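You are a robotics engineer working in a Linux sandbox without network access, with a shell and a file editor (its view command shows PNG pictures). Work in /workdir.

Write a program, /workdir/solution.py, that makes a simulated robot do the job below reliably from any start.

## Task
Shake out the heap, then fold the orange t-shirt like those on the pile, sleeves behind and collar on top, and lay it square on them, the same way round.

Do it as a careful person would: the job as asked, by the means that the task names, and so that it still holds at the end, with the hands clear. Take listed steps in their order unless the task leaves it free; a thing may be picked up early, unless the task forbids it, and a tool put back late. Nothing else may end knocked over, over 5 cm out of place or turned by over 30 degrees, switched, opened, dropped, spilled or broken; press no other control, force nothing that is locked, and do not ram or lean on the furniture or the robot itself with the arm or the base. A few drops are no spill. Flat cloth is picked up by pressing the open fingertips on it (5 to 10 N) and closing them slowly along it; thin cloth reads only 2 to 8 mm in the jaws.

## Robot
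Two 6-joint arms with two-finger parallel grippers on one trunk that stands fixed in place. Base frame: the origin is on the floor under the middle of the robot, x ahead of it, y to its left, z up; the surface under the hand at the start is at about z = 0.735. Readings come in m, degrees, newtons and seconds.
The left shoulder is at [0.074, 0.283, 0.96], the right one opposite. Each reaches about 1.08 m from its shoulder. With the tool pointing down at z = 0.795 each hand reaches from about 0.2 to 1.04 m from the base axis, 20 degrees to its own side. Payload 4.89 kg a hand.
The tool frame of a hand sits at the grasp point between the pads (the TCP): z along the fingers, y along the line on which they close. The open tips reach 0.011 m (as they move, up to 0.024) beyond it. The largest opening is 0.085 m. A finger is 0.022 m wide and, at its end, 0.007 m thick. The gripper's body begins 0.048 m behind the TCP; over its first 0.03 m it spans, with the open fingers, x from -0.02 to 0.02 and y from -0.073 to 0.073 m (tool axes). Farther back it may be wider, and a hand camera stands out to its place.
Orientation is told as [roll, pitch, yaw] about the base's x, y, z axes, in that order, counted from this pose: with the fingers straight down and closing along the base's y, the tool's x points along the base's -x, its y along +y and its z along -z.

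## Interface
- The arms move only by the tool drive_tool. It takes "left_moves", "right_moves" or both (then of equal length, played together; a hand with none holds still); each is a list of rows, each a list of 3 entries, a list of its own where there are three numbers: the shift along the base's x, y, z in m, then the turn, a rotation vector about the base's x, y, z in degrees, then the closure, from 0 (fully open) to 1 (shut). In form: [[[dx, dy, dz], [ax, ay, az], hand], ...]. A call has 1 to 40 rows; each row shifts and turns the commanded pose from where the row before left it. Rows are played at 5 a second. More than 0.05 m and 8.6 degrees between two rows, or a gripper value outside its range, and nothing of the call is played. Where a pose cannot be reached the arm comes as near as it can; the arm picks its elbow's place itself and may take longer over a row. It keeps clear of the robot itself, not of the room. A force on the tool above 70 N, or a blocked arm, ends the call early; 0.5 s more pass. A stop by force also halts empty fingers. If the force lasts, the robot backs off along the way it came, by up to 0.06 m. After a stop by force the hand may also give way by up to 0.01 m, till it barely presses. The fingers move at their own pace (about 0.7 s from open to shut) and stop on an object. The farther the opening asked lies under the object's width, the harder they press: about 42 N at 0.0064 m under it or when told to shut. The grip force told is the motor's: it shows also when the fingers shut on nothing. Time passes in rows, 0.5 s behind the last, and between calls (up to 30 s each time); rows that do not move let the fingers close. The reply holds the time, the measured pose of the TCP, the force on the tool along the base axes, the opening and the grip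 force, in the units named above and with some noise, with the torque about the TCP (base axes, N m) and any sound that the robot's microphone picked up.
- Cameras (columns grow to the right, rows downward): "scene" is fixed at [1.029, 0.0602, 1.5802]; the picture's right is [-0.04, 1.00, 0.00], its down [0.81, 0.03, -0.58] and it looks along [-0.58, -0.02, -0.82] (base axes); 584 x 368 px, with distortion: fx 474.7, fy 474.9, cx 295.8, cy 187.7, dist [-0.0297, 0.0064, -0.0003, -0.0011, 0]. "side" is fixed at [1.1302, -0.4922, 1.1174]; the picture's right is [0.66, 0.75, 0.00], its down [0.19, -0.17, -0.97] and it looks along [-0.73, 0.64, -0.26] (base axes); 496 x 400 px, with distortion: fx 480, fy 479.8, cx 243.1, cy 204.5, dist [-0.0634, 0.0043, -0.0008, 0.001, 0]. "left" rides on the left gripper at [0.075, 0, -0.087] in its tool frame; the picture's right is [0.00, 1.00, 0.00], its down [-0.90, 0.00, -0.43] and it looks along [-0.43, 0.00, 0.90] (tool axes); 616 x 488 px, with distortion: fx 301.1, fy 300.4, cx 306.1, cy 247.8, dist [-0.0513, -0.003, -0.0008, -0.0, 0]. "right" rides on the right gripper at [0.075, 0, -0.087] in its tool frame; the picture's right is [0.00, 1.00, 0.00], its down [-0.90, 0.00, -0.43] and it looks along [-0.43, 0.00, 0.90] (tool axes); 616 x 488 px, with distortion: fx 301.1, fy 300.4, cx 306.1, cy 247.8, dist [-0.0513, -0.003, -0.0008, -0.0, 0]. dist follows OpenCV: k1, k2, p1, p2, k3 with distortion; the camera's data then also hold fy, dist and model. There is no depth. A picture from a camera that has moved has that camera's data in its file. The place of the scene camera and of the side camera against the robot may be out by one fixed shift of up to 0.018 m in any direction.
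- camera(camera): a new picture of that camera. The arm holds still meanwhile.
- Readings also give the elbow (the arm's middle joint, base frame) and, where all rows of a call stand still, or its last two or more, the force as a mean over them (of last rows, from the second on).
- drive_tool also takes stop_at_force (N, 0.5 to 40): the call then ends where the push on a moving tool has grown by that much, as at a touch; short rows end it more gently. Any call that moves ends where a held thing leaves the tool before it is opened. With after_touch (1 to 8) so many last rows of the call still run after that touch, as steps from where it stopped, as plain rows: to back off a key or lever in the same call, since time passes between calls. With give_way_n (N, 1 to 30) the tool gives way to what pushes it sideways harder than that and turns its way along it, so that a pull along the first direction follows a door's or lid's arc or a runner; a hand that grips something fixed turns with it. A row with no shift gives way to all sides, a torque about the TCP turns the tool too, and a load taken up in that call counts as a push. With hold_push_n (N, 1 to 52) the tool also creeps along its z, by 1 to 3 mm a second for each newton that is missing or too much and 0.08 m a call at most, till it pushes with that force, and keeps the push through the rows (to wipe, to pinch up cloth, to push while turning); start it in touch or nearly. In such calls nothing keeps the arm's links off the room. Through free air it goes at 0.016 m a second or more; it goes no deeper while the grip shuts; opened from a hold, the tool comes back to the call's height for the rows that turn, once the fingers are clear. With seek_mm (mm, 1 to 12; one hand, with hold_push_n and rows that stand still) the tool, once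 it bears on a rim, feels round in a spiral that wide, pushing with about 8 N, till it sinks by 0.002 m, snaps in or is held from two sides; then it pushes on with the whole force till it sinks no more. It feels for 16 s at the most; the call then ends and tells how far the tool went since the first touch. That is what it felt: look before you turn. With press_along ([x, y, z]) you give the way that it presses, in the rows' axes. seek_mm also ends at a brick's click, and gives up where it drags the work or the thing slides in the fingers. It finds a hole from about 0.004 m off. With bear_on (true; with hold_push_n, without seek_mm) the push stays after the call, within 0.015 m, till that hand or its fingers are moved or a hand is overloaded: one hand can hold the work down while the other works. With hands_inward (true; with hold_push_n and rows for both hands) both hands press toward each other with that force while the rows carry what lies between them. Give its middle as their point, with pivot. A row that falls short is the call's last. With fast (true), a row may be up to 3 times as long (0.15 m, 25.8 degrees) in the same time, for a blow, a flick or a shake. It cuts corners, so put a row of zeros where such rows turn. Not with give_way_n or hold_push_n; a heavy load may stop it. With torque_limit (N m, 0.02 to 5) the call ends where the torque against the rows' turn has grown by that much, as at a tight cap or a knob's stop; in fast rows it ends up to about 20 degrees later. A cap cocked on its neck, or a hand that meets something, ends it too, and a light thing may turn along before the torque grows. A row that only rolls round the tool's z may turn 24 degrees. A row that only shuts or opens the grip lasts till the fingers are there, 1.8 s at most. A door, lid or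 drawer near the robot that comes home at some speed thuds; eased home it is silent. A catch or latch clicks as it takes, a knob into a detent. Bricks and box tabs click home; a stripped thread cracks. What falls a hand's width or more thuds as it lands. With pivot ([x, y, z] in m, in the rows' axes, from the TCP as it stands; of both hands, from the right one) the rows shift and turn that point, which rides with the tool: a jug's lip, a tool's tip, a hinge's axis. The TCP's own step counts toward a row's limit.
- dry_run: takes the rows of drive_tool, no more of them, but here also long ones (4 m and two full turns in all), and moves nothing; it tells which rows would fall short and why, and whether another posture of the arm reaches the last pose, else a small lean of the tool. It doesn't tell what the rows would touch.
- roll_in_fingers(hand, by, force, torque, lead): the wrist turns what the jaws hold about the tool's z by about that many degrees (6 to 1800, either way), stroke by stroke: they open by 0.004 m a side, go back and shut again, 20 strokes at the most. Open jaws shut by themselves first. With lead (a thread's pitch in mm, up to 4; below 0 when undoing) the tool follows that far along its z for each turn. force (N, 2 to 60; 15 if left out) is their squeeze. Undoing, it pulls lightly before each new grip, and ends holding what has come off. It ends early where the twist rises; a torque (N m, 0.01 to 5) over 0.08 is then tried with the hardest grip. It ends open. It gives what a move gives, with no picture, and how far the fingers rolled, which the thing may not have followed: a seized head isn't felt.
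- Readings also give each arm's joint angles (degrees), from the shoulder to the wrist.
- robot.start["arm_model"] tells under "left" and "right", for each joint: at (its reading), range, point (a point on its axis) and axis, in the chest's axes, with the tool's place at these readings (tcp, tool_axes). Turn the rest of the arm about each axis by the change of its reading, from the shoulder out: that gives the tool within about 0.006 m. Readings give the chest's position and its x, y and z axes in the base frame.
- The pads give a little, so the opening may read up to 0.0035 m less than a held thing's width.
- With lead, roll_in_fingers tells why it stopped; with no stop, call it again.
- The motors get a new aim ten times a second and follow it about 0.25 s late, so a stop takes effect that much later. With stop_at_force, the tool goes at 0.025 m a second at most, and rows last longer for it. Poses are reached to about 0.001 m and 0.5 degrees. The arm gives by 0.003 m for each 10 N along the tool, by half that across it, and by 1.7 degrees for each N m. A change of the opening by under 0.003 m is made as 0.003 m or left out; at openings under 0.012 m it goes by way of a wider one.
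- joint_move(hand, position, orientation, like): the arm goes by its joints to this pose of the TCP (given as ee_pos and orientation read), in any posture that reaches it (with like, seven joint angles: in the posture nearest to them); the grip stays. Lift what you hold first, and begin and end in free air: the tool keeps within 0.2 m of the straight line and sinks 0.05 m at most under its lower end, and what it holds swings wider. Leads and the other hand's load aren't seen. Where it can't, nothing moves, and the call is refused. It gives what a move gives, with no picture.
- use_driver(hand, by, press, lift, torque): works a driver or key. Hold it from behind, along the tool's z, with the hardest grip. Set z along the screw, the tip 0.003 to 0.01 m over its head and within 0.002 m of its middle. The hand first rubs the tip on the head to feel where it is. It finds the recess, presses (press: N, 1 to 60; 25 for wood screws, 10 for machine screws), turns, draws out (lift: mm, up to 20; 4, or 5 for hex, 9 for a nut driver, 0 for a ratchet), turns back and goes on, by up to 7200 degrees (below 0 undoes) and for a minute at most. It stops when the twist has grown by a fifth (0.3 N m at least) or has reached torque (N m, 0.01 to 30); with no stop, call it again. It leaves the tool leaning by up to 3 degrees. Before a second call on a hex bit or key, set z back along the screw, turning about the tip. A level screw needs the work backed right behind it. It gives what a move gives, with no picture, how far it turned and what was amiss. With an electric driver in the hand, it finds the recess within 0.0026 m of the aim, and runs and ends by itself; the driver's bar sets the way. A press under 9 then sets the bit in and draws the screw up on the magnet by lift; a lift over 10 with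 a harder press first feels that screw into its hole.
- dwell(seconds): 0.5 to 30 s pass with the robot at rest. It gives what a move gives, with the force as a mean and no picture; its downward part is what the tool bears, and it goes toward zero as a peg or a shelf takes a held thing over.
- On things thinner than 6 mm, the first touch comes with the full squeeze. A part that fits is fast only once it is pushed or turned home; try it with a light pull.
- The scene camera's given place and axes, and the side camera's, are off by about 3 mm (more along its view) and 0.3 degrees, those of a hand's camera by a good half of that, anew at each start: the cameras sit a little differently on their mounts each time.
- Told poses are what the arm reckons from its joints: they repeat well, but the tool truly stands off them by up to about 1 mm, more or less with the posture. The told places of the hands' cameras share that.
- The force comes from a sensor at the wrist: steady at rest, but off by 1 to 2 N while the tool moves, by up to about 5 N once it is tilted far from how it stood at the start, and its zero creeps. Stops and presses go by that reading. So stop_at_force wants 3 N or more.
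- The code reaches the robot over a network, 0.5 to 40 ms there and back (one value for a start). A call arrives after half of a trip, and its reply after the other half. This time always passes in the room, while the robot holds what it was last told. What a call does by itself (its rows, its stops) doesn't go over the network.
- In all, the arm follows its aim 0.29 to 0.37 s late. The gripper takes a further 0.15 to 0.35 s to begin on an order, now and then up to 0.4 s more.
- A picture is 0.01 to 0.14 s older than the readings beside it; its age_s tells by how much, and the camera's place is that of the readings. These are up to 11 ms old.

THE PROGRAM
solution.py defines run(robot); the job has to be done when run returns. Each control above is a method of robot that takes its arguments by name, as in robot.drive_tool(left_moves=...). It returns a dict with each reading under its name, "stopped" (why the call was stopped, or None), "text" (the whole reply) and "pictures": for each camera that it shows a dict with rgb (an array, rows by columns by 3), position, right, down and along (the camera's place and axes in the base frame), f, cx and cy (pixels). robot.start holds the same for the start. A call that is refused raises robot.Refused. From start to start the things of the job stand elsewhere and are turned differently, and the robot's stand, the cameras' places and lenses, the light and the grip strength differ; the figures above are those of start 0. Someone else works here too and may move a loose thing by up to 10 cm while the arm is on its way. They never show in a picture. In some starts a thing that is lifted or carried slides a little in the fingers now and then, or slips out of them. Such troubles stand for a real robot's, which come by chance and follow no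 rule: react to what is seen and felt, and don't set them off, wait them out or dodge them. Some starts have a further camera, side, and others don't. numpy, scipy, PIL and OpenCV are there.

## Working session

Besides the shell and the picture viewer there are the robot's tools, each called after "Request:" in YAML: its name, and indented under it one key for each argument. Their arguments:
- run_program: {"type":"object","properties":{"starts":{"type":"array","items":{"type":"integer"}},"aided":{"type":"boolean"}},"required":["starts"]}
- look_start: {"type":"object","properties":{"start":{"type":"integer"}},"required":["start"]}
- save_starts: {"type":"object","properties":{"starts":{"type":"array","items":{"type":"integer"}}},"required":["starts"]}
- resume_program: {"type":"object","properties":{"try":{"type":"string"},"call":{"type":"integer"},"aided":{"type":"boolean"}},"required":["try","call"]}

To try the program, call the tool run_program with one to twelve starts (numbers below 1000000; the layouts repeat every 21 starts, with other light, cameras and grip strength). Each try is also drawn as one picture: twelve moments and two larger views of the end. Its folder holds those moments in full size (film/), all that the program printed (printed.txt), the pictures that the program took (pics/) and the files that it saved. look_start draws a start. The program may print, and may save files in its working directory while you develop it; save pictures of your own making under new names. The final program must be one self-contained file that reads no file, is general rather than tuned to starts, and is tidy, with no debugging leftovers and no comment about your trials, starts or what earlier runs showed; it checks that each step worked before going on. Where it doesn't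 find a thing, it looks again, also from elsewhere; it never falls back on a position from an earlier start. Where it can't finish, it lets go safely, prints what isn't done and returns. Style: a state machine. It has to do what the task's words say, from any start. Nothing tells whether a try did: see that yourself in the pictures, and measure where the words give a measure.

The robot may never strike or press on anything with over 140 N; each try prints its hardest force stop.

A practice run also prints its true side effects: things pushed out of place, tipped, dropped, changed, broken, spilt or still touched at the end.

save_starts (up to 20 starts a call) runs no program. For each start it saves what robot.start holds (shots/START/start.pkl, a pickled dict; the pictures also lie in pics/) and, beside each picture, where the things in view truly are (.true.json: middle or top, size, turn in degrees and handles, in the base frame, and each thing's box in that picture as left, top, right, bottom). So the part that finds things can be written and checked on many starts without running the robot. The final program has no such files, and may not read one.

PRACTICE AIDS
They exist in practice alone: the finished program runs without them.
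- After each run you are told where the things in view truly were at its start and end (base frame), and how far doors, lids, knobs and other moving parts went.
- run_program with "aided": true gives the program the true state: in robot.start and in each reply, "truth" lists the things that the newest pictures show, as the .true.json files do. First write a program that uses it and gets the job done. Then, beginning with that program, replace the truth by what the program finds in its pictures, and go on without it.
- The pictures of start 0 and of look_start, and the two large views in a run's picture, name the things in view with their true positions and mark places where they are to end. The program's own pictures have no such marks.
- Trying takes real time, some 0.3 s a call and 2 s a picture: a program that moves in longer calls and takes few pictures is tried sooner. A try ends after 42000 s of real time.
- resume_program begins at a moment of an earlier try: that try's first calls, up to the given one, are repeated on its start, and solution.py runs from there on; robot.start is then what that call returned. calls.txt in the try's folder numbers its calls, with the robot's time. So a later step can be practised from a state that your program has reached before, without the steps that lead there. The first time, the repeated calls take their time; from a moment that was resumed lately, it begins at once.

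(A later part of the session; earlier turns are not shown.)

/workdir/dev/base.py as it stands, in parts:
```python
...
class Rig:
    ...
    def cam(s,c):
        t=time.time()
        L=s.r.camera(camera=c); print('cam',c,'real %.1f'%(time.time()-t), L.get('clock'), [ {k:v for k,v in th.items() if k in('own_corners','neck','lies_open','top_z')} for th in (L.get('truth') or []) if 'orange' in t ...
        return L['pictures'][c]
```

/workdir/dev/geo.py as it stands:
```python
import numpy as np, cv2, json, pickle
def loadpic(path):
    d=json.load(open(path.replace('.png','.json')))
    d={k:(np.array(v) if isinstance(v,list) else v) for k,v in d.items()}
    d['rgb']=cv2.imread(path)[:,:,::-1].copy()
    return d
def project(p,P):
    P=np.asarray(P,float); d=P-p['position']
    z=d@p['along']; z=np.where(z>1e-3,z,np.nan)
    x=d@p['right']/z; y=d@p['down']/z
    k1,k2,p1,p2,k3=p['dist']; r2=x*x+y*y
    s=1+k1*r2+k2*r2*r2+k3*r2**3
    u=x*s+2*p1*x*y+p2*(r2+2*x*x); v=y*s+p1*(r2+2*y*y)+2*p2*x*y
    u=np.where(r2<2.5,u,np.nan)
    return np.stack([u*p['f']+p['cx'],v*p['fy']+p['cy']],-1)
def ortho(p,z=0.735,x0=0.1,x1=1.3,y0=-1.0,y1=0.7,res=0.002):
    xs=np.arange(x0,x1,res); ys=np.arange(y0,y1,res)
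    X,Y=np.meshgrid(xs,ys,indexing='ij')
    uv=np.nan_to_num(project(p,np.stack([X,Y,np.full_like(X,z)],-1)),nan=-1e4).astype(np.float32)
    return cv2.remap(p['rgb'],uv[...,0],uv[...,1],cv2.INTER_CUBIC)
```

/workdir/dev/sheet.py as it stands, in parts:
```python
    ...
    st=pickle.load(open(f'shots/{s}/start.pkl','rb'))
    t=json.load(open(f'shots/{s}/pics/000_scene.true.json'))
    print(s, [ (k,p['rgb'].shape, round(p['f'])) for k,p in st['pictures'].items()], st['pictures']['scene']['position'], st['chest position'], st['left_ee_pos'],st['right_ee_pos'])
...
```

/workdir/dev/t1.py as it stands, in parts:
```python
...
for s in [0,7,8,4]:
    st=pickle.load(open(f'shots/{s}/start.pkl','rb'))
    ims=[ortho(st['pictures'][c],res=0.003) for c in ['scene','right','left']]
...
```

View /workdir/runs/002_start0/film.png

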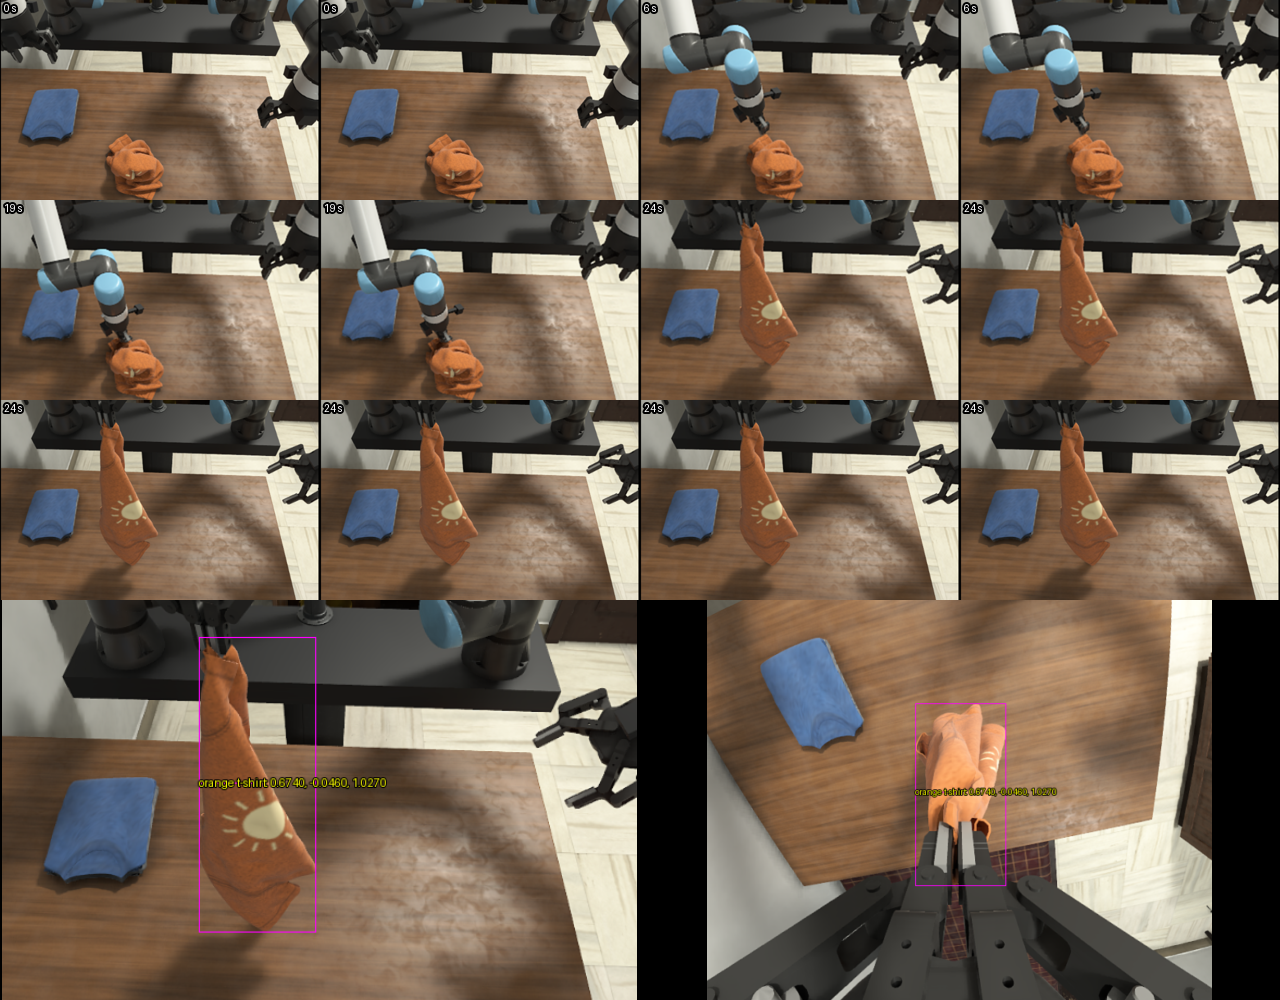

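```bash
cd /workdir; cat > dev/mont.py <<'E'
import sys, cv2, numpy as np, os
# usage: mont.py out cols width files...
out=sys.argv[1]; cols=int(sys.argv[2]); w=int(sys.argv[3]); fs=sys.argv[4:]
ims=[]
for f in fs:
    im=cv2.imread(f); h=int(im.shape[0]*w/im.shape[1]); im=cv2.resize(im,(w,h),interpolation=cv2.INTER_AREA if w<im.shape[1] else cv2.INTER_CUBIC)
    p=f.split('/'); lab=(p[1][:14]+' ' if len(p)>2 else '')+p[-1][:-4]
    cv2.putText(im,lab,(4,14),0,0.45,(0,255,0),1); ims.append(im)
H=max(i.shape[0] for i in ims)
ims=[np.vstack([i,np.zeros((H-i.shape[0],w,3),np.uint8)]) for i in ims]
while len(ims)%cols: ims.append(np.zeros_like(ims[0]))
cv2.imwrite(out,np.vstack([np.hstack(ims[i:i+cols]) for i in range(0,len(ims),cols)]))
E
cd runs/002_start0/pics; python3 /workdir/dev/mont.py /workdir/dev/o.png 3 560 002_left.png 003_right.png 006_right.png 011_right.png 016_side.png 018_left.png
```

```text
(no output)
```

View /workdir/dev/o.png

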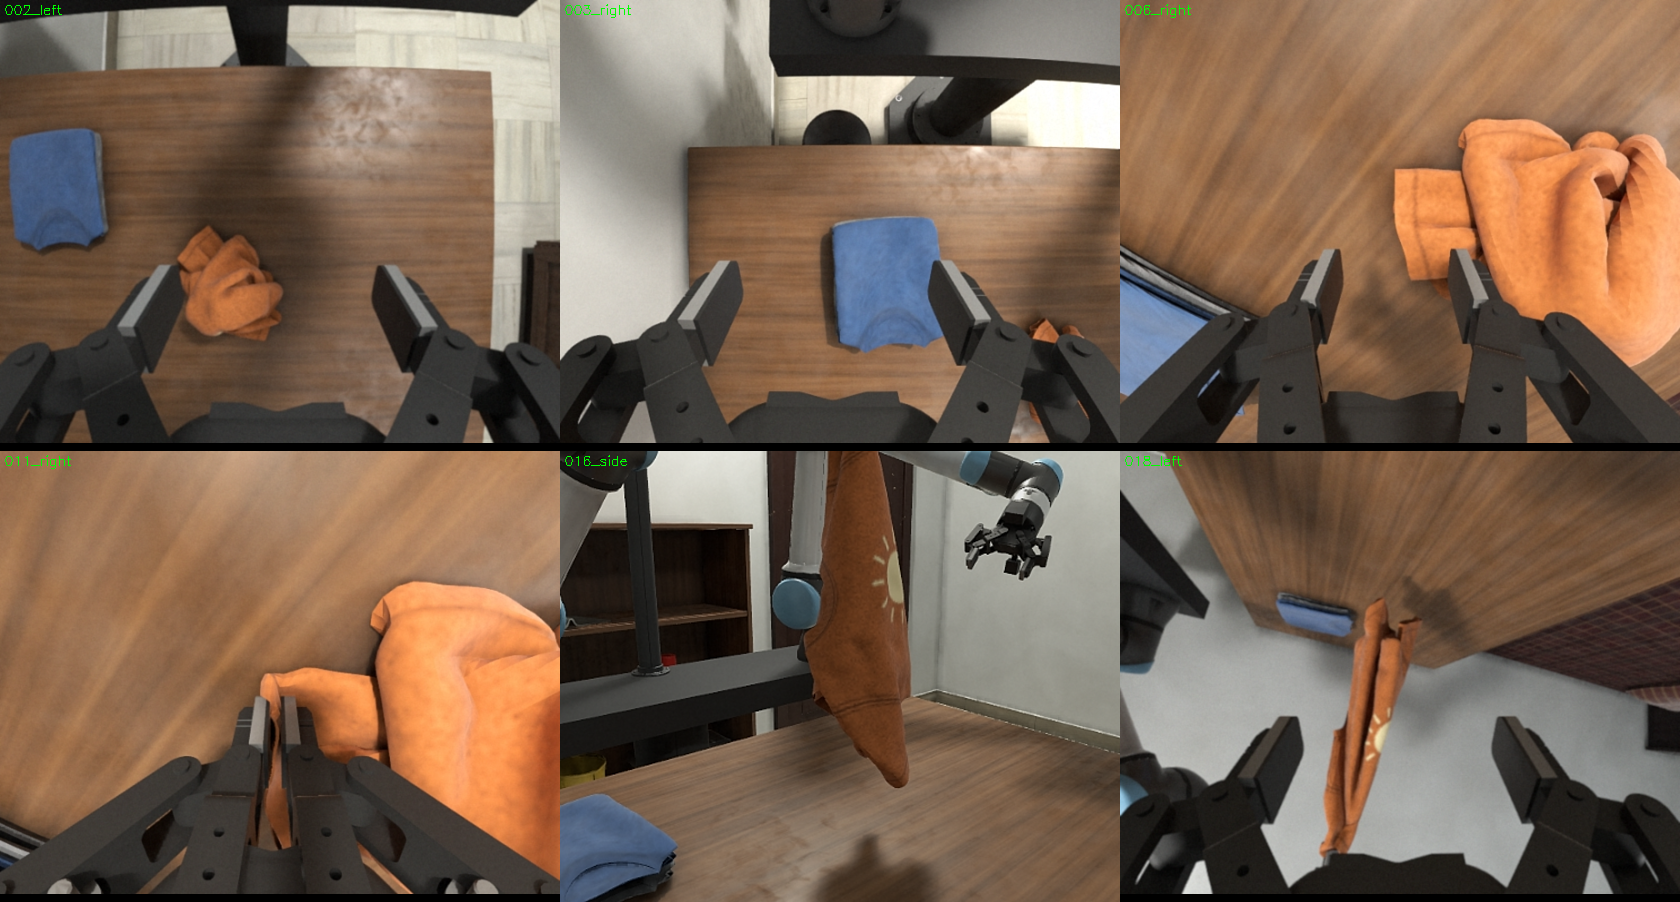

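```bash
cd /workdir; which gcc g++ cc clang rustc; python3 -c "
import pkgutil; print([m.name for m in pkgutil.iter_modules() if not m.name.startswith('_') and 'site-packages' in str(m.module_finder)])"; cat > dev/t2.py <<'E'
import sys; sys.path.insert(0,'dev')
from geo import *
ims=[]
for s,c in [(0,'scene'),(2,'scene'),(18,'scene'),(4,'right'),(2,'left'),(14,'scene')]:
    st=pickle.load(open(f'shots/{s}/start.pkl','rb'))
    t=json.load(open(f'shots/{s}/pics/000_scene.true.json'))['things'][0]
    cx,cy=t['centre'][:2]; r=0.0006
    im=ortho(st['pictures'][c],0.74,cx-.16,cx+.16,cy-.16,cy+.16,r)[:533,:533].copy()
    for i,p in enumerate(t['own_corners']+[t['neck']]):
        q=(int((p[1]-cy+.16)/r),int((p[0]-cx+.16)/r)); cv2.circle(im,q,4,(0,255,255),-1); cv2.putText(im,str(i),q,0,0.6,(0,255,0),2)
    ims.append(im)
cv2.imwrite('dev/o.png',np.vstack([np.hstack(ims[:3]),np.hstack(ims[3:])])[:,:,::-1])
E
python3 dev/t2.py
```

```text
['OpenGL', 'PIL', 'absl', 'etils', 'fsspec', 'glfw', 'importlib_resources', 'mujoco', 'numpy', 'scipy', 'typing_extensions', 'zipp']which: no gcc in (/usr/local/sbin:/usr/local/bin:/usr/sbin:/usr/bin:/sbin:/bin)
which: no g++ in (/usr/local/sbin:/usr/local/bin:/usr/sbin:/usr/bin:/sbin:/bin)
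which: no cc in (/usr/local/sbin:/usr/local/bin:/usr/sbin:/usr/bin:/sbin:/bin)
which: no clang in (/usr/local/sbin:/usr/local/bin:/usr/sbin:/usr/bin:/sbin:/bin)
which: no rustc in (/usr/local/sbin:/usr/local/bin:/usr/sbin:/usr/bin:/sbin:/bin)
```

View /workdir/dev/o.png

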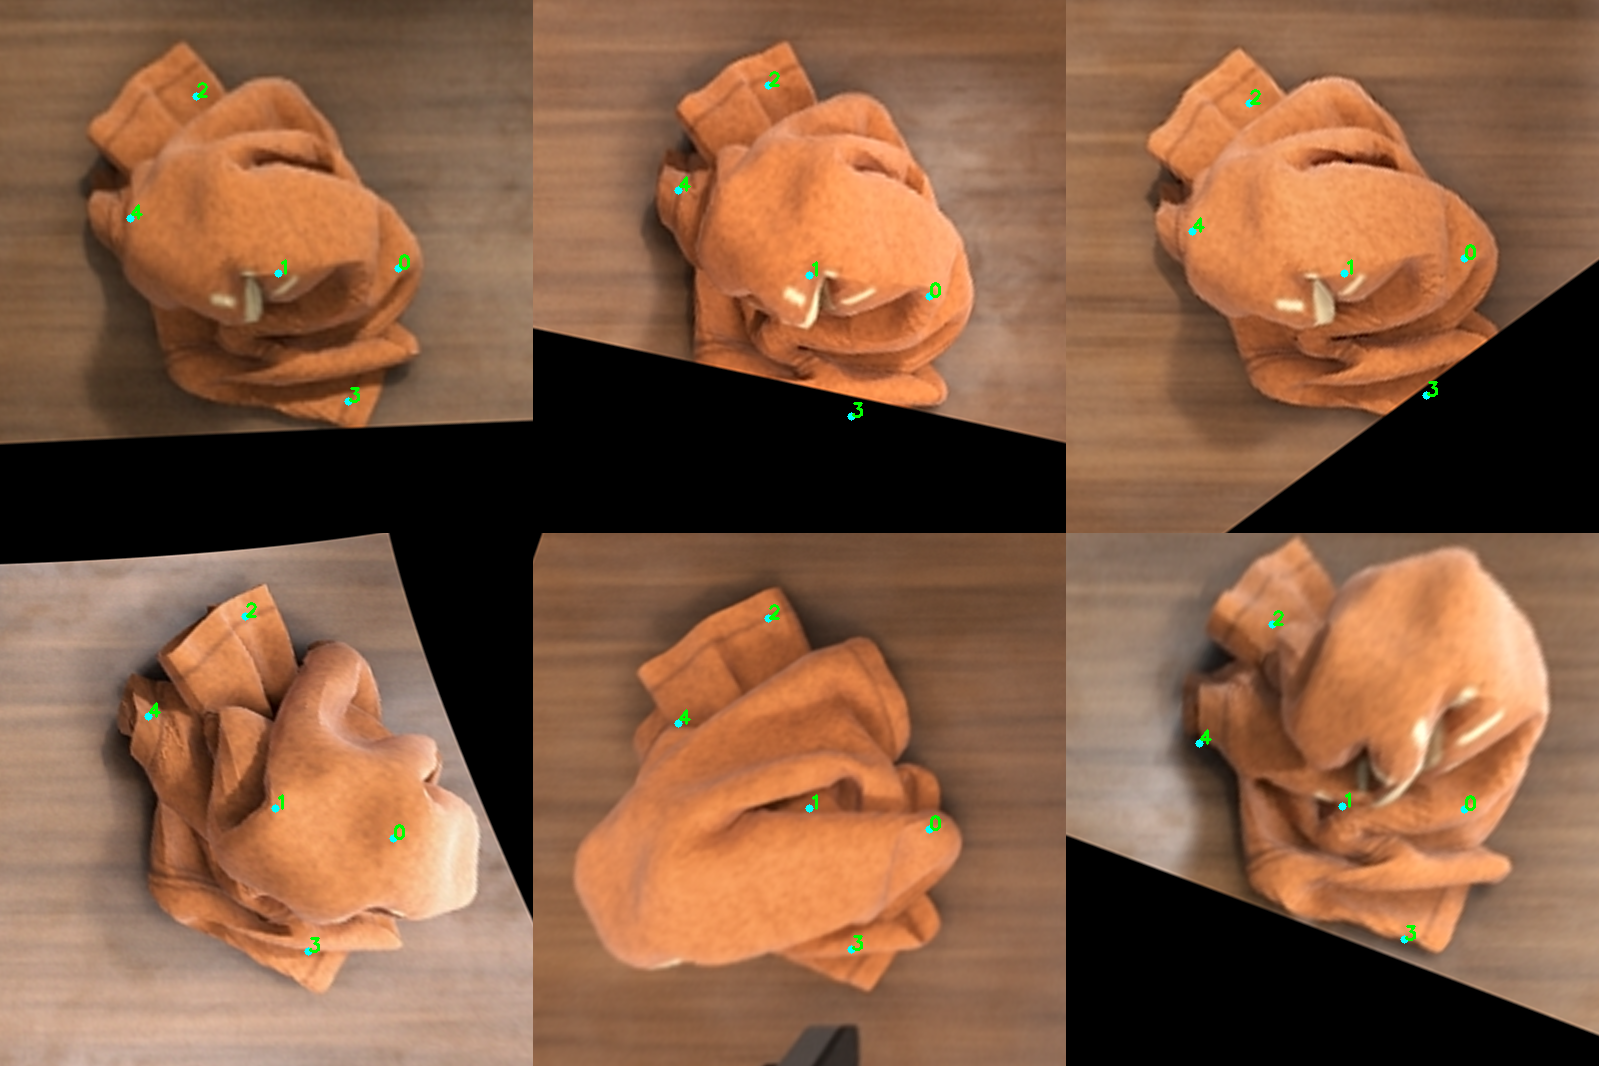

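```bash
cd /workdir; cat > dev/base.py <<'E'
import time, pickle
import numpy as np, cv2
from scipy.spatial.transform import Rotation as Rot
np.set_printoptions(precision=3,suppress=True,linewidth=200)
HANDS=('left','right')
TZ=0.735
def rot(roll=0,pitch=0,yaw=0): return Rot.from_euler('xyz',[roll,pitch,yaw],degrees=True)
def ext(w): return 0.011+0.0571*np.sqrt(1-((w/2-0.0052)/0.0571)**2)-0.0432
def clo(w): return float(np.clip(1-w/0.0852,0,1))
def yaw_for(d,near=0):
    a=np.degrees(np.arctan2(d[1],d[0]))-90
    return (a-near+90)%180-90+near
class Rig:
    def __init__(s,robot):
        s.r=robot; s.last=robot.start; s.t0=time.time()
        s.grip={h:(clo(s.last[h+'_opening']) if s.last[h+'_gripper_force']<10 else 1.0) for h in HANDS}
        s.p={h:s.pos(h) for h in HANDS}; s.o={h:s.ori(h) for h in HANDS}
        s.truth=s.last.get('truth')
    def pos(s,h): return np.array(s.last[h+'_ee_pos'],float)
    def ori(s,h): return rot(*s.last[h+'_orientation'])
    def drive(s,**kw):
        t=time.time()
        s.last=L=s.r.drive_tool(**kw)
        hs=[h for h in HANDS if h+'_moves' in kw]
        note=[l for l in L['text'].split('\n') if ':' not in l[:22] and 'joints allow' not in l]
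        print('t=%.1f r%.0f'%(L['clock'],time.time()-t),*[f"{h[0]}{L[h+'_ee_pos']}{L[h+'_orientation']} F{L[h+'_force']} o{L[h+'_opening']} g{L[h+'_gripper_force']}" for h in hs],*note,flush=True)
        for h in hs:
            rows=kw[h+'_moves']; s.grip[h]=rows[-1][2]
            for r in rows:
                s.p[h]=s.p[h]+np.array(r[0]); s.o[h]=Rot.from_rotvec(r[1],degrees=True)*s.o[h]
            if L['stopped'] or 'hold_push_n' in kw or np.linalg.norm(s.p[h]-s.pos(h))>0.012:
                s.p[h]=s.pos(h); s.o[h]=s.ori(h)
        return L
    def path(s,*legs,step=0.048,turn=8.4,**kw):
        """each leg: dict hand->(pos,ori,grip), optional n (rows)"""
        hs=[h for h in HANDS if any(h in l for l in legs)]
        rows={h:[] for h in hs}; P=dict(s.p); O=dict(s.o); G=dict(s.grip)
        for leg in legs:
            n=leg.get('n',1); D={}
            for h in hs:
                p,o,c=(list(leg.get(h,()))+[None]*3)[:3]
                d=np.zeros(3) if p is None else np.array(p,float)-P[h]
                w=np.zeros(3) if o is None else (o*O[h].inv()).as_rotvec(degrees=True)
                if c is not None: G[h]=c
                D[h]=(d,w); P[h]=P[h]+d; O[h]=O[h] if o is None else o
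                n=max(n,int(np.ceil(np.linalg.norm(d)/leg.get('step',step))),int(np.ceil(np.linalg.norm(w)/turn)))
            for h,(d,w) in D.items(): rows[h]+=[[list(map(float,d/n)),list(map(float,w/n)),float(G[h])]]*n
        N=len(rows[hs[0]])
        for i in range(0,N,40):
            L=s.drive(**{h+'_moves':v[i:i+40] for h,v in rows.items()},**kw)
            if L['stopped']: break
        return L
    def pinch(s,w=0.05,n=5,**spots):
        """spots: hand->(x,y,yaw,surface z)"""
        s.path({h:([x,y,z+ext(w)+0.05],rot(0,0,a),clo(w)) for h,(x,y,a,z) in spots.items()},
               {h:([x,y,z+ext(w)+0.008],) for h,(x,y,a,z) in spots.items()},
               {h:([x,y,z+ext(w)],) for h,(x,y,a,z) in spots.items()})
        s.path(*[{h:([x,y,z+ext(v)+1e-4*i],None,clo(v)) for h,(x,y,a,z) in spots.items()} for i,v in enumerate(np.linspace(w,0,n+1)[1:])],dict(n=2))
    def cam(s,c):
        L=s.r.camera(camera=c); s.truth=L.get('truth')
        t=s.shirt()
        print('cam',c,{k:v for k,v in t.items() if k not in('box','name','corners')} if t else '',flush=True)
        return L['pictures'][c]
    def shirt(s):
        for th in s.truth or []:
            if 'orange' in th['name']: return th
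E
cat > dev/e2.py <<'E'
def run(robot):
    print('wall',time.time())
    g=Rig(robot); t=g.shirt(); c=np.array(t['centre'][:2])
    var={0.6974:0,0.5385:1,0.5919:2}[robot.start['left_ee_pos'][0]]
    a=np.array(t['own_corners'][2][:2]); b=np.array(t['own_corners'][3][:2])
    u=(b-a)/np.linalg.norm(b-a); v=np.array([-u[1],u[0]])
    pa=a-0.010*u-0.012*v; pb=b+0.014*u
    da=np.cos(.24)*u+np.sin(.24)*v
    g.path(dict(left=([*pb,0.93],rot(0,0,yaw_for(u,-60)),clo(.05)),right=([*pa,0.93],rot(0,0,yaw_for(da,-60)),clo(.05))))
    g.pinch(left=(*pb,yaw_for(u,-60),TZ-0.001),right=(*pa,yaw_for(da,-60),TZ-0.001),n=[5,3,8][var])
    X=[0.62,0.55,0.55][var]; Y=0.1
    def both(x,z,w): return dict(left=([x,Y+w/2,z],rot(0,0,0)),right=([x,Y-w/2,z],rot(0,0,0)))
    g.path(dict(left=([*pb,0.95],),right=([*pa,0.95],)),both(X,1.28,0.42))
    g.cam('scene')
    g.path(both(X,1.28,0.58),stop_at_force=4,step=0.02)
    w=g.pos('left')[1]-g.pos('right')[1]-0.005; print('width',w)
    g.cam('scene'); g.cam('side')
    g.path(both(X,1.28,w),both(X+.1,1.28,w),both(X-.05,1.28,w),both(X+.1,1.28,w),both(X-.05,1.28,w),both(X,1.28,w),dict(n=3),fast=True,step=0.15)
    g.cam('scene'); g.cam('side')
    if var==0:
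        g.path(both(0.80,1.2,w),both(0.78,1.12,w),both(0.42,0.79,w))
    elif var==1:
        g.path(both(0.45,1.25,w),dict(n=3))
        g.path(both(0.75,1.2,w),both(0.65,0.95,w),both(0.5,0.82,w),dict(**both(0.36,0.79,w),step=0.07),fast=True,step=0.15)
    else:
        g.path(both(0.72,1.2,w),dict(n=3),both(0.72,1.12,w),both(0.34,0.79,w),step=0.035)
    g.path(dict(left=(None,None,0.5),right=(None,None,0.5)))
    g.path(dict(left=(g.p['left']+[0,0.03,0.08],),right=(g.p['right']+[0,-.03,0.08],)),dict(left=([0.75,0.1,1.17],rot(0,25,0),0),right=([0.45,-0.45,1.1],rot(0,0,0),0)))
    g.cam('left'); g.cam('scene')
    print('wall',time.time())
E
cat dev/base.py dev/e2.py > solution.py
```

```text
(no output)
```

Request:
run_program:
  starts: [0,2,6]
  aided: true

```text
start 0: the program ran to its end; ended at 23 s after 16 calls; force stops 0; side effects: none; picture: runs/003_start0/film.png
truly, at the start (base frame, m): orange t-shirt middle [0.716, -0.04, 0.767], its own corners (two of the hem, then the upper outer ends) [[0.717, 0.039, 0.736], [0.72, -0.033, 0.736], [0.614, -0.082, 0.736], [0.797, 0.009, 0.736]], the middle of its top edge [0.687, -0.122, 0.74], 21% lying open; folded blue t-shirt middle [0.527, -0.364, 0.766], turned -86.0 degrees; folded grey t-shirt middle [0.532, -0.366, 0.745], turned -87.0 degrees
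truly, at the end (base frame, m): orange t-shirt middle [0.736, -0.022, 0.754], its own corners (two of the hem, then the upper outer ends) [[0.745, 0.156, 0.738], [0.743, -0.099, 0.737], [0.699, -0.233, 0.736], [0.765, 0.174, 0.748]], the middle of its top edge [0.759, -0.019, 0.751], 27% lying open
commanded pose now lies on the row's line, as far along as the tool got
width 0.485
cam scene {'centre': [0.622, 0.086, 1.174], 'top_z': 1.276, 'own_corners': [[0.618, 0.23, 0.983], [0.611, -0.07, 0.988], [0.619, -0.153, 1.248], [0.618, 0.332, 1.247]], 'lies_open': 0.14, 'neck': [0.627, 0.092, 1.166]}
cam side {'centre': [0.622, 0.087, 1.174], 'top_z': 1.276, 'own_corners': [[0.618, 0.231, 0.983], [0.61, -0.07, 0.987], [0.619, -0.153, 1.248], [0.618, 0.332, 1.247]], 'lies_open': 0.14, 'neck': [0.628, 0.092, 1.166]}
t=19.9 r28 l[0.72, 0.3423, 1.2801][0.2, 0.0, 0.2] F[0.1, -2.7, -0.9] o0.002 g20.7 r[0.7101, -0.1432, 1.2798][0.1, -0.1, 0.0] F[-0.4, 3.4, -0.5] o0.0029 g41.7 right hand out of reach, approached as far as the arm can: row 2 (row 2: joint 3 at its end (1 is at the shoulder); short by 0.01 m and 0.0 degrees)
cam scene {'centre': [0.72, 0.086, 1.173], 'top_z': 1.276, 'own_corners': [[0.727, 0.23, 0.981], [0.702, -0.072, 0.986], [0.71, -0.152, 1.249], [0.718, 0.33, 1.246]], 'lies_open': 0.13, 'neck': [0.727, 0.092, 1.163]}
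cam side {'centre': [0.72, 0.086, 1.173], 'top_z': 1.276, 'own_corners': [[0.725, 0.231, 0.98], [0.7, -0.072, 0.986], [0.71, -0.152, 1.249], [0.718, 0.33, 1.246]], 'lies_open': 0.13, 'neck': [0.727, 0.092, 1.163]}
t=21.1 r17 l[0.7728, 0.3421, 1.2269][0.1, 0.2, 0.2] F[0.2, -3.7, -0.1] o0.002 g20.3 r[0.7381, -0.1432, 1.2518][0.3, -0.2, 0.1] F[0.0, 3.5, -0.9] o0.0029 g41.5 right hand out of reach, approached as far as the arm can: row 2 (row 2: joint 3 at its end (1 is at the shoulder); short by 0.04 m and 0.0 degrees)
t=22.5 r18 l[0.7729, 0.3432, 1.2266][0.1, 0.2, 0.2] F[0.3, -0.1, 0.0] o0.042 g0.1 r[0.7382, -0.1436, 1.2515][-0.2, -0.3, 0.1] F[-0.9, 0.0, -0.6] o0.0428 g0.1
t=23.4 r6 l[0.7735, 0.3581, 1.2674][0.1, -0.1, 0.2] F[-0.2, 0.8, 0.0] o0.042 g0.1 r[0.7372, -0.1458, 1.2545][-0.1, -0.5, 0.1] F[-0.4, 0.2, 0.4] o0.0428 g0.0 right hand out of reach, approached as far as the arm can: row 1 (row 1: joint 3 at its end (1 is at the shoulder); short by 0.039 m and 0.0 degrees)
cam left {'centre': [0.736, -0.022, 0.754], 'top_z': 0.792, 'own_corners': [[0.745, 0.156, 0.738], [0.743, -0.099, 0.737], [0.699, -0.233, 0.736], [0.765, 0.174, 0.748]], 'lies_open': 0.27, 'neck': [0.759, -0.019, 0.751]}
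cam scene {'centre': [0.736, -0.022, 0.754], 'top_z': 0.792, 'own_corners': [[0.745, 0.156, 0.738], [0.743, -0.099, 0.737], [0.699, -0.233, 0.736], [0.765, 0.174, 0.748]], 'lies_open': 0.27, 'neck': [0.759, -0.019, 0.751]}
wall 1798407603.927963

start 2: the program ran to its end; ended at 29 s after 17 calls; force stops 0; side effects: none; picture: runs/003_start2/film.png
truly, at the start (base frame, m): orange t-shirt middle [0.57, -0.034, 0.767], its own corners (two of the hem, then the upper outer ends) [[0.588, 0.044, 0.736], [0.575, -0.028, 0.736], [0.461, -0.053, 0.736], [0.66, -0.003, 0.736]], the middle of its top edge [0.524, -0.107, 0.74], 21% lying open; folded blue t-shirt middle [0.358, -0.414, 0.766], turned -82.0 degrees; folded grey t-shirt middle [0.362, -0.413, 0.745], turned -83.0 degrees
truly, at the end (base frame, m): orange t-shirt middle [0.432, 0.035, 0.741], its own corners (two of the hem, then the upper outer ends) [[0.61, 0.199, 0.737], [0.619, -0.12, 0.737], [0.366, -0.206, 0.743], [0.348, 0.259, 0.743]], the middle of its top edge [0.456, 0.032, 0.741], 69% lying open; folded blue t-shirt middle [0.358, -0.414, 0.766], turned -82.0 degrees; folded grey t-shirt middle [0.362, -0.413, 0.745], turned -83.0 degrees
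0, 0.2, 0.2] F[0.4, 0.8, -0.3] o0.0032 g26.7 stopped in row 2 (right hand): the force on the tool changed by as much as was asked; the commanded pose now lies on the row's line, as far along as the tool got
width 0.4411
cam scene {'centre': [0.552, 0.084, 1.149], 'top_z': 1.277, 'own_corners': [[0.545, 0.216, 0.949], [0.561, -0.081, 0.97], [0.551, -0.134, 1.247], [0.545, 0.313, 1.241]], 'lies_open': 0.18, 'neck': [0.561, 0.091, 1.135]}
cam side {'centre': [0.552, 0.085, 1.15], 'top_z': 1.277, 'own_corners': [[0.546, 0.219, 0.953], [0.562, -0.082, 0.97], [0.551, -0.134, 1.247], [0.545, 0.313, 1.242]], 'lies_open': 0.17, 'neck': [0.562, 0.091, 1.136]}
t=19.1 r79 l[0.5502, 0.3206, 1.279][0.3, -0.2, -0.1] F[0.0, 0.2, 0.1] o0.002 g26.7 r[0.5489, -0.1205, 1.279][0.0, -0.3, -0.3] F[-0.1, 0.3, -0.2] o0.0032 g26.6
cam scene {'centre': [0.557, 0.086, 1.147], 'top_z': 1.275, 'own_corners': [[0.562, 0.223, 0.949], [0.55, -0.071, 0.964], [0.55, -0.132, 1.245], [0.546, 0.312, 1.241]], 'lies_open': 0.18, 'neck': [0.556, 0.091, 1.131]}
cam side {'centre': [0.556, 0.086, 1.147], 'top_z': 1.275, 'own_corners': [[0.558, 0.223, 0.949], [0.542, -0.069, 0.965], [0.55, -0.132, 1.245], [0.546, 0.311, 1.241]], 'lies_open': 0.17, 'neck': [0.556, 0.091, 1.131]}
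t=20.9 r39 l[0.4505, 0.3205, 1.2492][0.3, -0.2, -0.1] F[0.1, 0.1, -0.4] o0.002 g27.2 r[0.4498, -0.1206, 1.2488][0.0, -0.3, -0.3] F[0.5, 0.4, 0.0] o0.0032 g27.1
t=23.9 r55 l[0.3597, 0.3203, 0.7889][0.4, -0.2, -0.1] F[0.4, 0.5, 0.0] o0.002 g26.5 r[0.3592, -0.1202, 0.7894][0.0, -0.3, -0.3] F[0.6, -0.2, -0.3] o0.0032 g26.9
t=25.4 r19 l[0.3599, 0.3203, 0.7891][0.4, -0.2, -0.1] F[0.2, 0.8, 0.0] o0.042 g0.0 r[0.3591, -0.12, 0.7888][0.0, -0.3, -0.3] F[0.4, 0.6, 0.1] o0.0428 g0.1
t=29.0 r19 l[0.7066, 0.1272, 1.1361][0.2, 22.1, -0.2] F[-0.9, -0.2, 0.3] o0.0852 g0.1 r[0.442, -0.4254, 1.0802][0.0, -0.2, -0.2] F[-0.1, 0.6, 0.3] o0.0852 g0.1 left hand out of reach, approached as far as the arm can: row 13 (row 13: joint 3 at its end (1 is at the shoulder); short by 0.015 m and 1.0 degrees)
cam left {'centre': [0.432, 0.035, 0.741], 'top_z': 0.76, 'own_corners': [[0.61, 0.199, 0.737], [0.619, -0.12, 0.737], [0.366, -0.206, 0.743], [0.348, 0.259, 0.743]], 'lies_open': 0.69, 'neck': [0.456, 0.032, 0.741]}
cam scene {'centre': [0.432, 0.035, 0.741], 'top_z': 0.76, 'own_corners': [[0.61, 0.199, 0.737], [0.619, -0.12, 0.737], [0.366, -0.206, 0.743], [0.348, 0.259, 0.743]], 'lies_open': 0.69, 'neck': [0.456, 0.032, 0.741]}
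wall 1798407708.474105

start 6: the program ran to its end; ended at 33 s after 16 calls; force stops 0; side effects: none; picture: runs/003_start6/film.png
truly, at the start (base frame, m): orange t-shirt middle [0.52, 0.031, 0.767], its own corners (two of the hem, then the upper outer ends) [[0.523, 0.11, 0.736], [0.524, 0.037, 0.736], [0.417, -0.008, 0.736], [0.602, 0.078, 0.736]], the middle of its top edge [0.489, -0.05, 0.74], 21% lying open; folded blue t-shirt middle [0.371, -0.345, 0.766], turned -74.0 degrees; folded grey t-shirt middle [0.375, -0.345, 0.745], turned -75.0 degrees
truly, at the end (base frame, m): orange t-shirt middle [0.41, 0.059, 0.742], its own corners (two of the hem, then the upper outer ends) [[0.574, 0.235, 0.742], [0.608, -0.076, 0.737], [0.347, -0.166, 0.736], [0.327, 0.272, 0.744]], the middle of its top edge [0.432, 0.064, 0.741], 66% lying open; folded blue t-shirt middle [0.371, -0.345, 0.766], turned -74.0 degrees; folded grey t-shirt middle [0.375, -0.345, 0.745], turned -75.0 degrees
en': 0.17, 'neck': [0.573, 0.086, 1.123]}
t=17.8 r48 l[0.5498, 0.3435, 1.2805][-0.3, 0.1, -0.1] F[0.2, -3.2, -0.2] o0.0019 g40.1 r[0.5499, -0.1446, 1.28][-0.1, 0.1, 0.0] F[0.0, 3.2, 0.0] o0.0027 g42.9 stopped in row 3 (right hand): the force on the tool changed by as much as was asked; the commanded pose now lies on the row's line, as far along as the tool got
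width 0.48310000000000003
cam scene {'centre': [0.553, 0.085, 1.174], 'top_z': 1.277, 'own_corners': [[0.546, 0.223, 0.983], [0.54, -0.075, 0.987], [0.549, -0.153, 1.248], [0.547, 0.331, 1.248]], 'lies_open': 0.14, 'neck': [0.56, 0.092, 1.167]}
cam side {'centre': [0.553, 0.085, 1.174], 'top_z': 1.277, 'own_corners': [[0.547, 0.224, 0.984], [0.54, -0.074, 0.987], [0.549, -0.153, 1.248], [0.547, 0.331, 1.248]], 'lies_open': 0.14, 'neck': [0.56, 0.092, 1.167]}
t=21.0 r54 l[0.5482, 0.3415, 1.2805][0.3, -0.3, 0.2] F[-0.2, -3.1, -0.2] o0.0019 g39.5 r[0.5501, -0.1409, 1.2801][0.1, 0.1, 0.0] F[-0.1, 3.1, 0.2] o0.0027 g42.3
cam scene {'centre': [0.557, 0.086, 1.172], 'top_z': 1.278, 'own_corners': [[0.56, 0.224, 0.981], [0.55, -0.075, 0.985], [0.55, -0.15, 1.25], [0.545, 0.33, 1.248]], 'lies_open': 0.14, 'neck': [0.565, 0.093, 1.164]}
cam side {'centre': [0.555, 0.086, 1.172], 'top_z': 1.278, 'own_corners': [[0.55, 0.224, 0.981], [0.539, -0.074, 0.985], [0.55, -0.15, 1.25], [0.545, 0.33, 1.248]], 'lies_open': 0.15, 'neck': [0.564, 0.093, 1.164]}
t=27.2 r82 l[0.34, 0.3413, 0.7904][0.3, -0.2, 0.2] F[0.3, -2.7, -0.2] o0.0019 g39.7 r[0.3403, -0.1417, 0.7916][0.1, 0.0, 0.0] F[0.1, 3.4, 0.3] o0.0027 g42.9
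t=29.0 r19 l[0.3398, 0.3419, 0.7909][0.2, -0.2, 0.1] F[0.1, 0.1, 0.0] o0.0429 g0.0 r[0.3402, -0.1417, 0.7916][0.1, 0.0, 0.0] F[0.1, 0.4, 0.7] o0.0429 g0.0
t=32.6 r13 l[0.7065, 0.1286, 1.1381][0.2, 22.1, -0.1] F[0.6, 0.7, 1.1] o0.0853 g0.1 r[0.4427, -0.4289, 1.0834][0.2, -0.1, 0.0] F[0.1, -0.2, 0.3] o0.0853 g0.1 left hand out of reach, approached as far as the arm can: row 14 (row 14: joint 3 at its end (1 is at the shoulder); short by 0.017 m and 1.0 degrees)
cam left {'centre': [0.41, 0.059, 0.742], 'top_z': 0.767, 'own_corners': [[0.574, 0.235, 0.742], [0.608, -0.076, 0.737], [0.347, -0.166, 0.736], [0.327, 0.272, 0.744]], 'lies_open': 0.66, 'neck': [0.432, 0.064, 0.741]}
cam scene {'centre': [0.41, 0.059, 0.742], 'top_z': 0.767, 'own_corners': [[0.574, 0.235, 0.742], [0.608, -0.076, 0.737], [0.347, -0.166, 0.736], [0.327, 0.272, 0.744]], 'lies_open': 0.66, 'neck': [0.432, 0.064, 0.741]}
wall 1798407711.585595
```

```bash
cd /workdir; ls runs; grep wall runs/*/printed.txt
```

```text
002_start0
003_start0
003_start2
003_start6
runs/003_start0/printed.txt:wall 1798407149.2281232
runs/003_start0/printed.txt:wall 1798407603.927963
runs/003_start2/printed.txt:wall 1798407149.200835
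runs/003_start2/printed.txt:wall 1798407708.474105
runs/003_start6/printed.txt:wall 1798407149.2249093
runs/003_start6/printed.txt:wall 1798407711.585595
```

```bash
cd /workdir; ls runs/003_start6/pics/*.png; cut -c1-250 runs/003_start6/printed.txt | head -12;  cut -c1-250 runs/003_start2/printed.txt | head -8; python3 dev/mont.py dev/o.png 4 450 $(ls runs/003_start6/pics/*.png | grep -v 000_) $(ls runs/003_start2/pics/*.png | grep -v 000_|tail -4)
```

```text
runs/003_start6/pics/000_left.png
runs/003_start6/pics/000_right.png
runs/003_start6/pics/000_scene.png
runs/003_start6/pics/000_side.png
runs/003_start6/pics/006_scene.png
runs/003_start6/pics/008_scene.png
runs/003_start6/pics/009_side.png
runs/003_start6/pics/011_scene.png
runs/003_start6/pics/012_side.png
runs/003_start6/pics/018_left.png
runs/003_start6/pics/019_scene.png
wall 1798407149.2249093
t=2.4 r3 l[0.6141, 0.0838, 0.9302][0.0, 0.2, -65.1] F[0.3, 0.3, 0.6] o0.0505 g0.1 r[0.4134, -0.0237, 0.9301][-0.2, -0.1, -51.4] F[0.3, -0.2, 0.0] o0.0505 g0.0
t=4.1 r12 l[0.6147, 0.084, 0.76][-0.4, 0.1, -65.2] F[-1.9, 0.5, 11.1] o0.0513 g2.9 r[0.4139, -0.0224, 0.7586][0.3, -0.1, -51.4] F[0.2, -0.1, 6.2] o0.0508 g1.1
t=12.0 r243 l[0.6149, 0.083, 0.7638][0.0, -0.3, -65.2] F[-1.7, -1.2, 9.8] o0.0019 g40.0 r[0.4138, -0.0227, 0.7622][0.3, -0.2, -51.3] F[0.5, -0.6, 6.4] o0.0065 g6.8
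t=15.4 r79 l[0.5494, 0.3099, 1.2811][-0.2, 0.2, -0.1] F[0.1, -0.4, -0.2] o0.0019 g39.5 r[0.5499, -0.1105, 1.2806][0.1, 0.2, 0.0] F[-0.4, 0.2, -0.2] o0.0027 g43.3
cam scene {'centre': [0.553, 0.085, 1.14], 'top_z': 1.278, 'own_corners': [[0.532, 0.209, 0.939], [0.572, -0.087, 0.964], [0.55, -0.12, 1.252], [0.55, 0.302, 1.24]], 'lies_open': 0.17, 'neck': [0.573, 0.086, 1.123]}
t=17.8 r48 l[0.5498, 0.3435, 1.2805][-0.3, 0.1, -0.1] F[0.2, -3.2, -0.2] o0.0019 g40.1 r[0.5499, -0.1446, 1.28][-0.1, 0.1, 0.0] F[0.0, 3.2, 0.0] o0.0027 g42.9 stopped in row 3 (right hand): the force on the tool changed by as much as was asked; the c
width 0.48310000000000003
cam scene {'centre': [0.553, 0.085, 1.174], 'top_z': 1.277, 'own_corners': [[0.546, 0.223, 0.983], [0.54, -0.075, 0.987], [0.549, -0.153, 1.248], [0.547, 0.331, 1.248]], 'lies_open': 0.14, 'neck': [0.56, 0.092, 1.167]}
cam side {'centre': [0.553, 0.085, 1.174], 'top_z': 1.277, 'own_corners': [[0.547, 0.224, 0.984], [0.54, -0.074, 0.987], [0.549, -0.153, 1.248], [0.547, 0.331, 1.248]], 'lies_open': 0.14, 'neck': [0.56, 0.092, 1.167]}
t=21.0 r54 l[0.5482, 0.3415, 1.2805][0.3, -0.3, 0.2] F[-0.2, -3.1, -0.2] o0.0019 g39.5 r[0.5501, -0.1409, 1.2801][0.1, 0.1, 0.0] F[-0.1, 3.1, 0.2] o0.0027 g42.3
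cam scene {'centre': [0.557, 0.086, 1.172], 'top_z': 1.278, 'own_corners': [[0.56, 0.224, 0.981], [0.55, -0.075, 0.985], [0.55, -0.15, 1.25], [0.545, 0.33, 1.248]], 'lies_open': 0.14, 'neck': [0.565, 0.093, 1.164]}
wall 1798407149.200835
t=2.7 r3 l[0.6729, 0.0002, 0.9295][0.0, 0.1, -75.9] F[0.1, 0.4, 0.0] o0.0504 g0.1 r[0.4543, -0.0672, 0.9301][0.0, 0.0, -62.3] F[0.4, -0.3, 0.4] o0.0504 g0.0
t=4.3 r12 l[0.6731, -0.0001, 0.76][-0.3, 0.0, -75.9] F[-2.7, 1.6, 11.8] o0.0516 g2.9 r[0.4553, -0.0671, 0.7586][0.5, -0.1, -62.2] F[1.0, -1.3, 7.1] o0.0508 g1.3
t=10.9 r177 l[0.6733, -0.001, 0.7641][0.0, -0.4, -76.1] F[-2.9, -0.4, 12.3] o0.004 g3.8 r[0.4553, -0.0669, 0.7618][0.4, 0.0, -62.2] F[0.3, 0.9, 7.3] o0.0036 g26.9
t=14.4 r100 l[0.5489, 0.3097, 1.2798][0.0, 0.0, -0.1] F[-0.2, -2.6, -0.3] o0.002 g26.9 r[0.5508, -0.1095, 1.2805][0.2, 0.3, 0.4] F[0.3, 3.5, -1.0] o0.0032 g26.4
cam scene {'centre': [0.55, 0.115, 1.171], 'top_z': 1.277, 'own_corners': [[0.526, 0.258, 0.993], [0.54, -0.03, 0.992], [0.551, -0.118, 1.246], [0.552, 0.31, 1.235]], 'lies_open': 0.15, 'neck': [0.574, 0.096, 1.137]}
t=15.9 r48 l[0.549, 0.3232, 1.2803][-0.4, 0.0, 0.0] F[-0.7, -0.6, -0.2] o0.002 g26.8 r[0.5508, -0.1229, 1.2812][0.0, 0.2, 0.2] F[0.4, 0.8, -0.3] o0.0032 g26.7 stopped in row 2 (right hand): the force on the tool changed by as much as was asked; the c
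width 0.4411
```

View /workdir/dev/o.png

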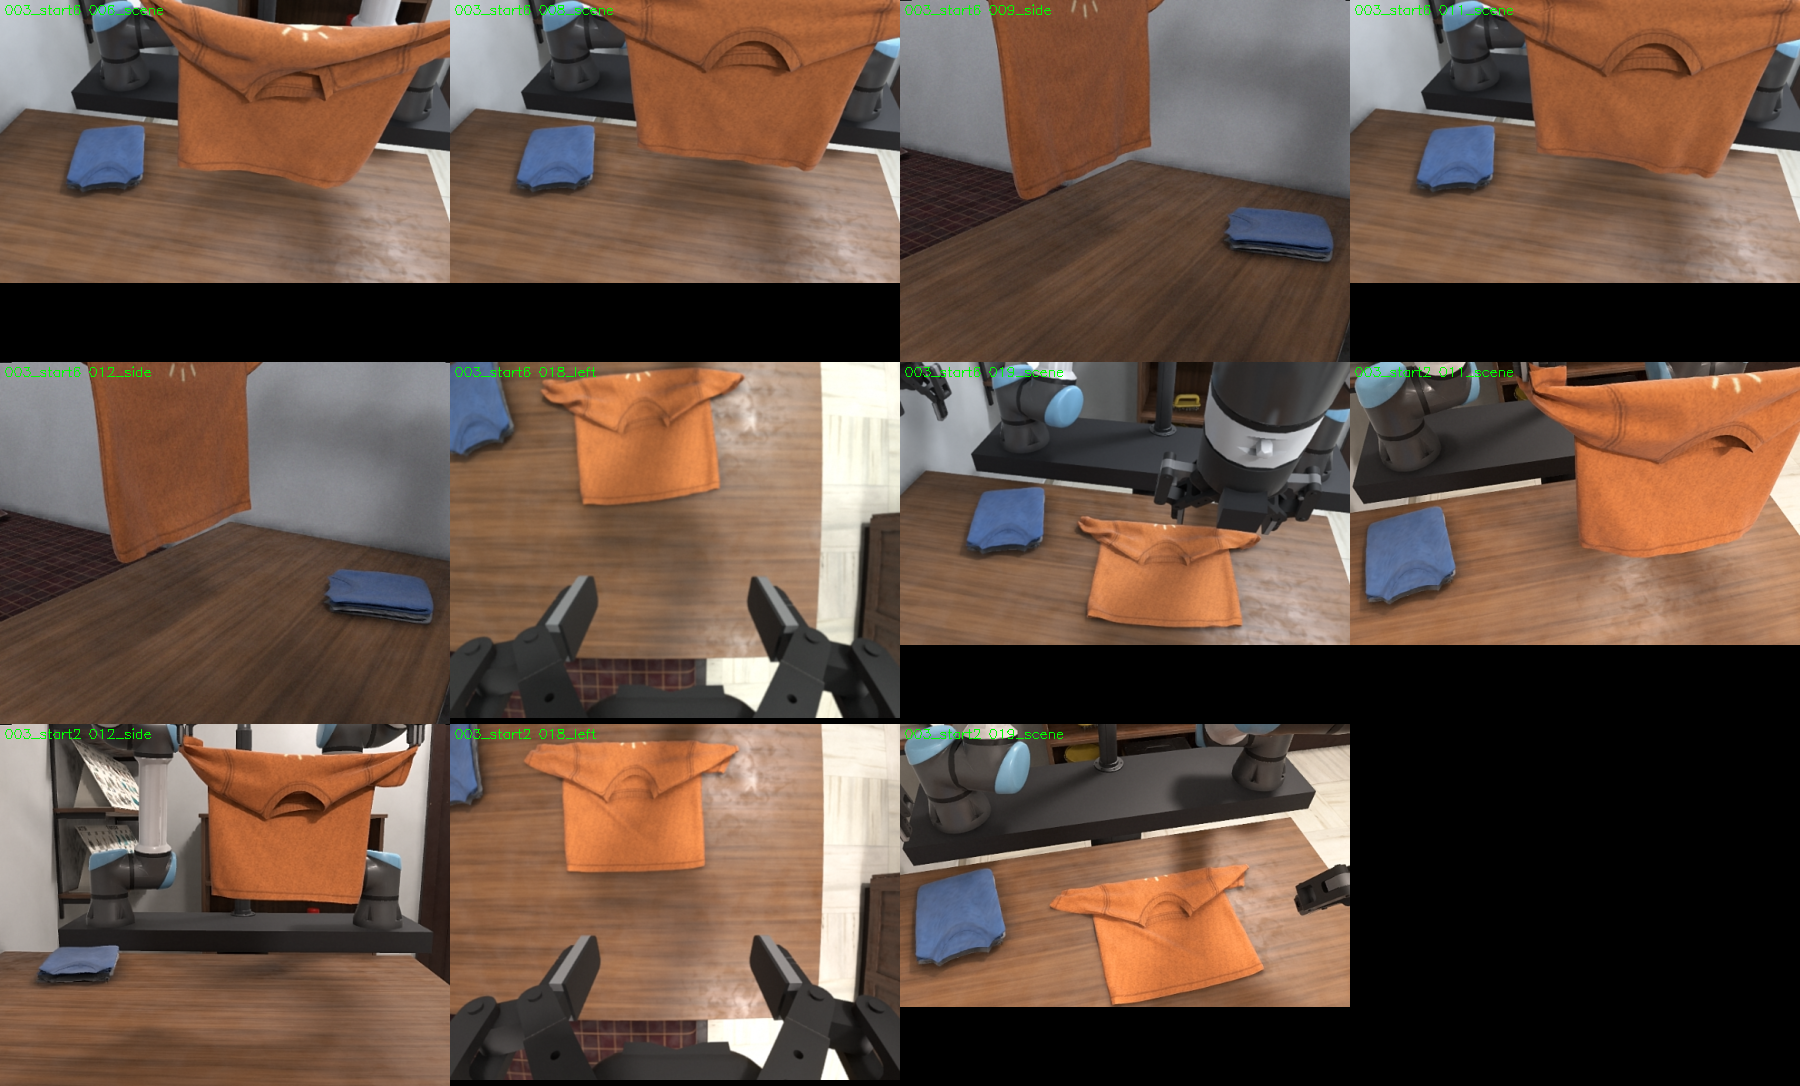

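```bash
cd /workdir; cat > dev/t3.py <<'E'
import sys; sys.path.insert(0,'dev')
from geo import *
ims=[];ims2=[]
for f,T in [('runs/003_start6/pics/018_left.png',[[0.574, 0.235], [0.608, -0.076], [0.347, -0.166], [0.327, 0.272],[0.432, 0.064]]),('runs/003_start2/pics/018_left.png',[[0.61, 0.199], [0.619, -0.12], [0.366, -0.206], [0.348, 0.259],[0.456, 0.032]])]:
    p=loadpic(f); r=0.0008
    im=ortho(p,0.738,0.25,0.68,-0.28,0.36,r).copy()
    L=np.log(cv2.GaussianBlur(im,(0,0),1.5).astype(np.float32)+3)
    a=L[...,0]-L[...,1]; b=L[...,1]-L[...,2]
    ims2.append(np.vstack([cv2.applyColorMap(np.clip(k*350,0,255).astype(np.uint8),cv2.COLORMAP_TURBO)[::2,::2,::-1] for k in (a,b)]))
    for i,p in enumerate(T):
        q=(int((p[1]+.28)/r),int((p[0]-.25)/r)); cv2.circle(im,q,3,(0,255,255),-1)
    ims.append(im)
cv2.imwrite('dev/o.png',np.vstack([np.hstack([a[:536],b[:536]]) for a,b in zip(ims,ims2)])[:,:,::-1])
E
python3 dev/t3.py
```

```text
(no output)
```

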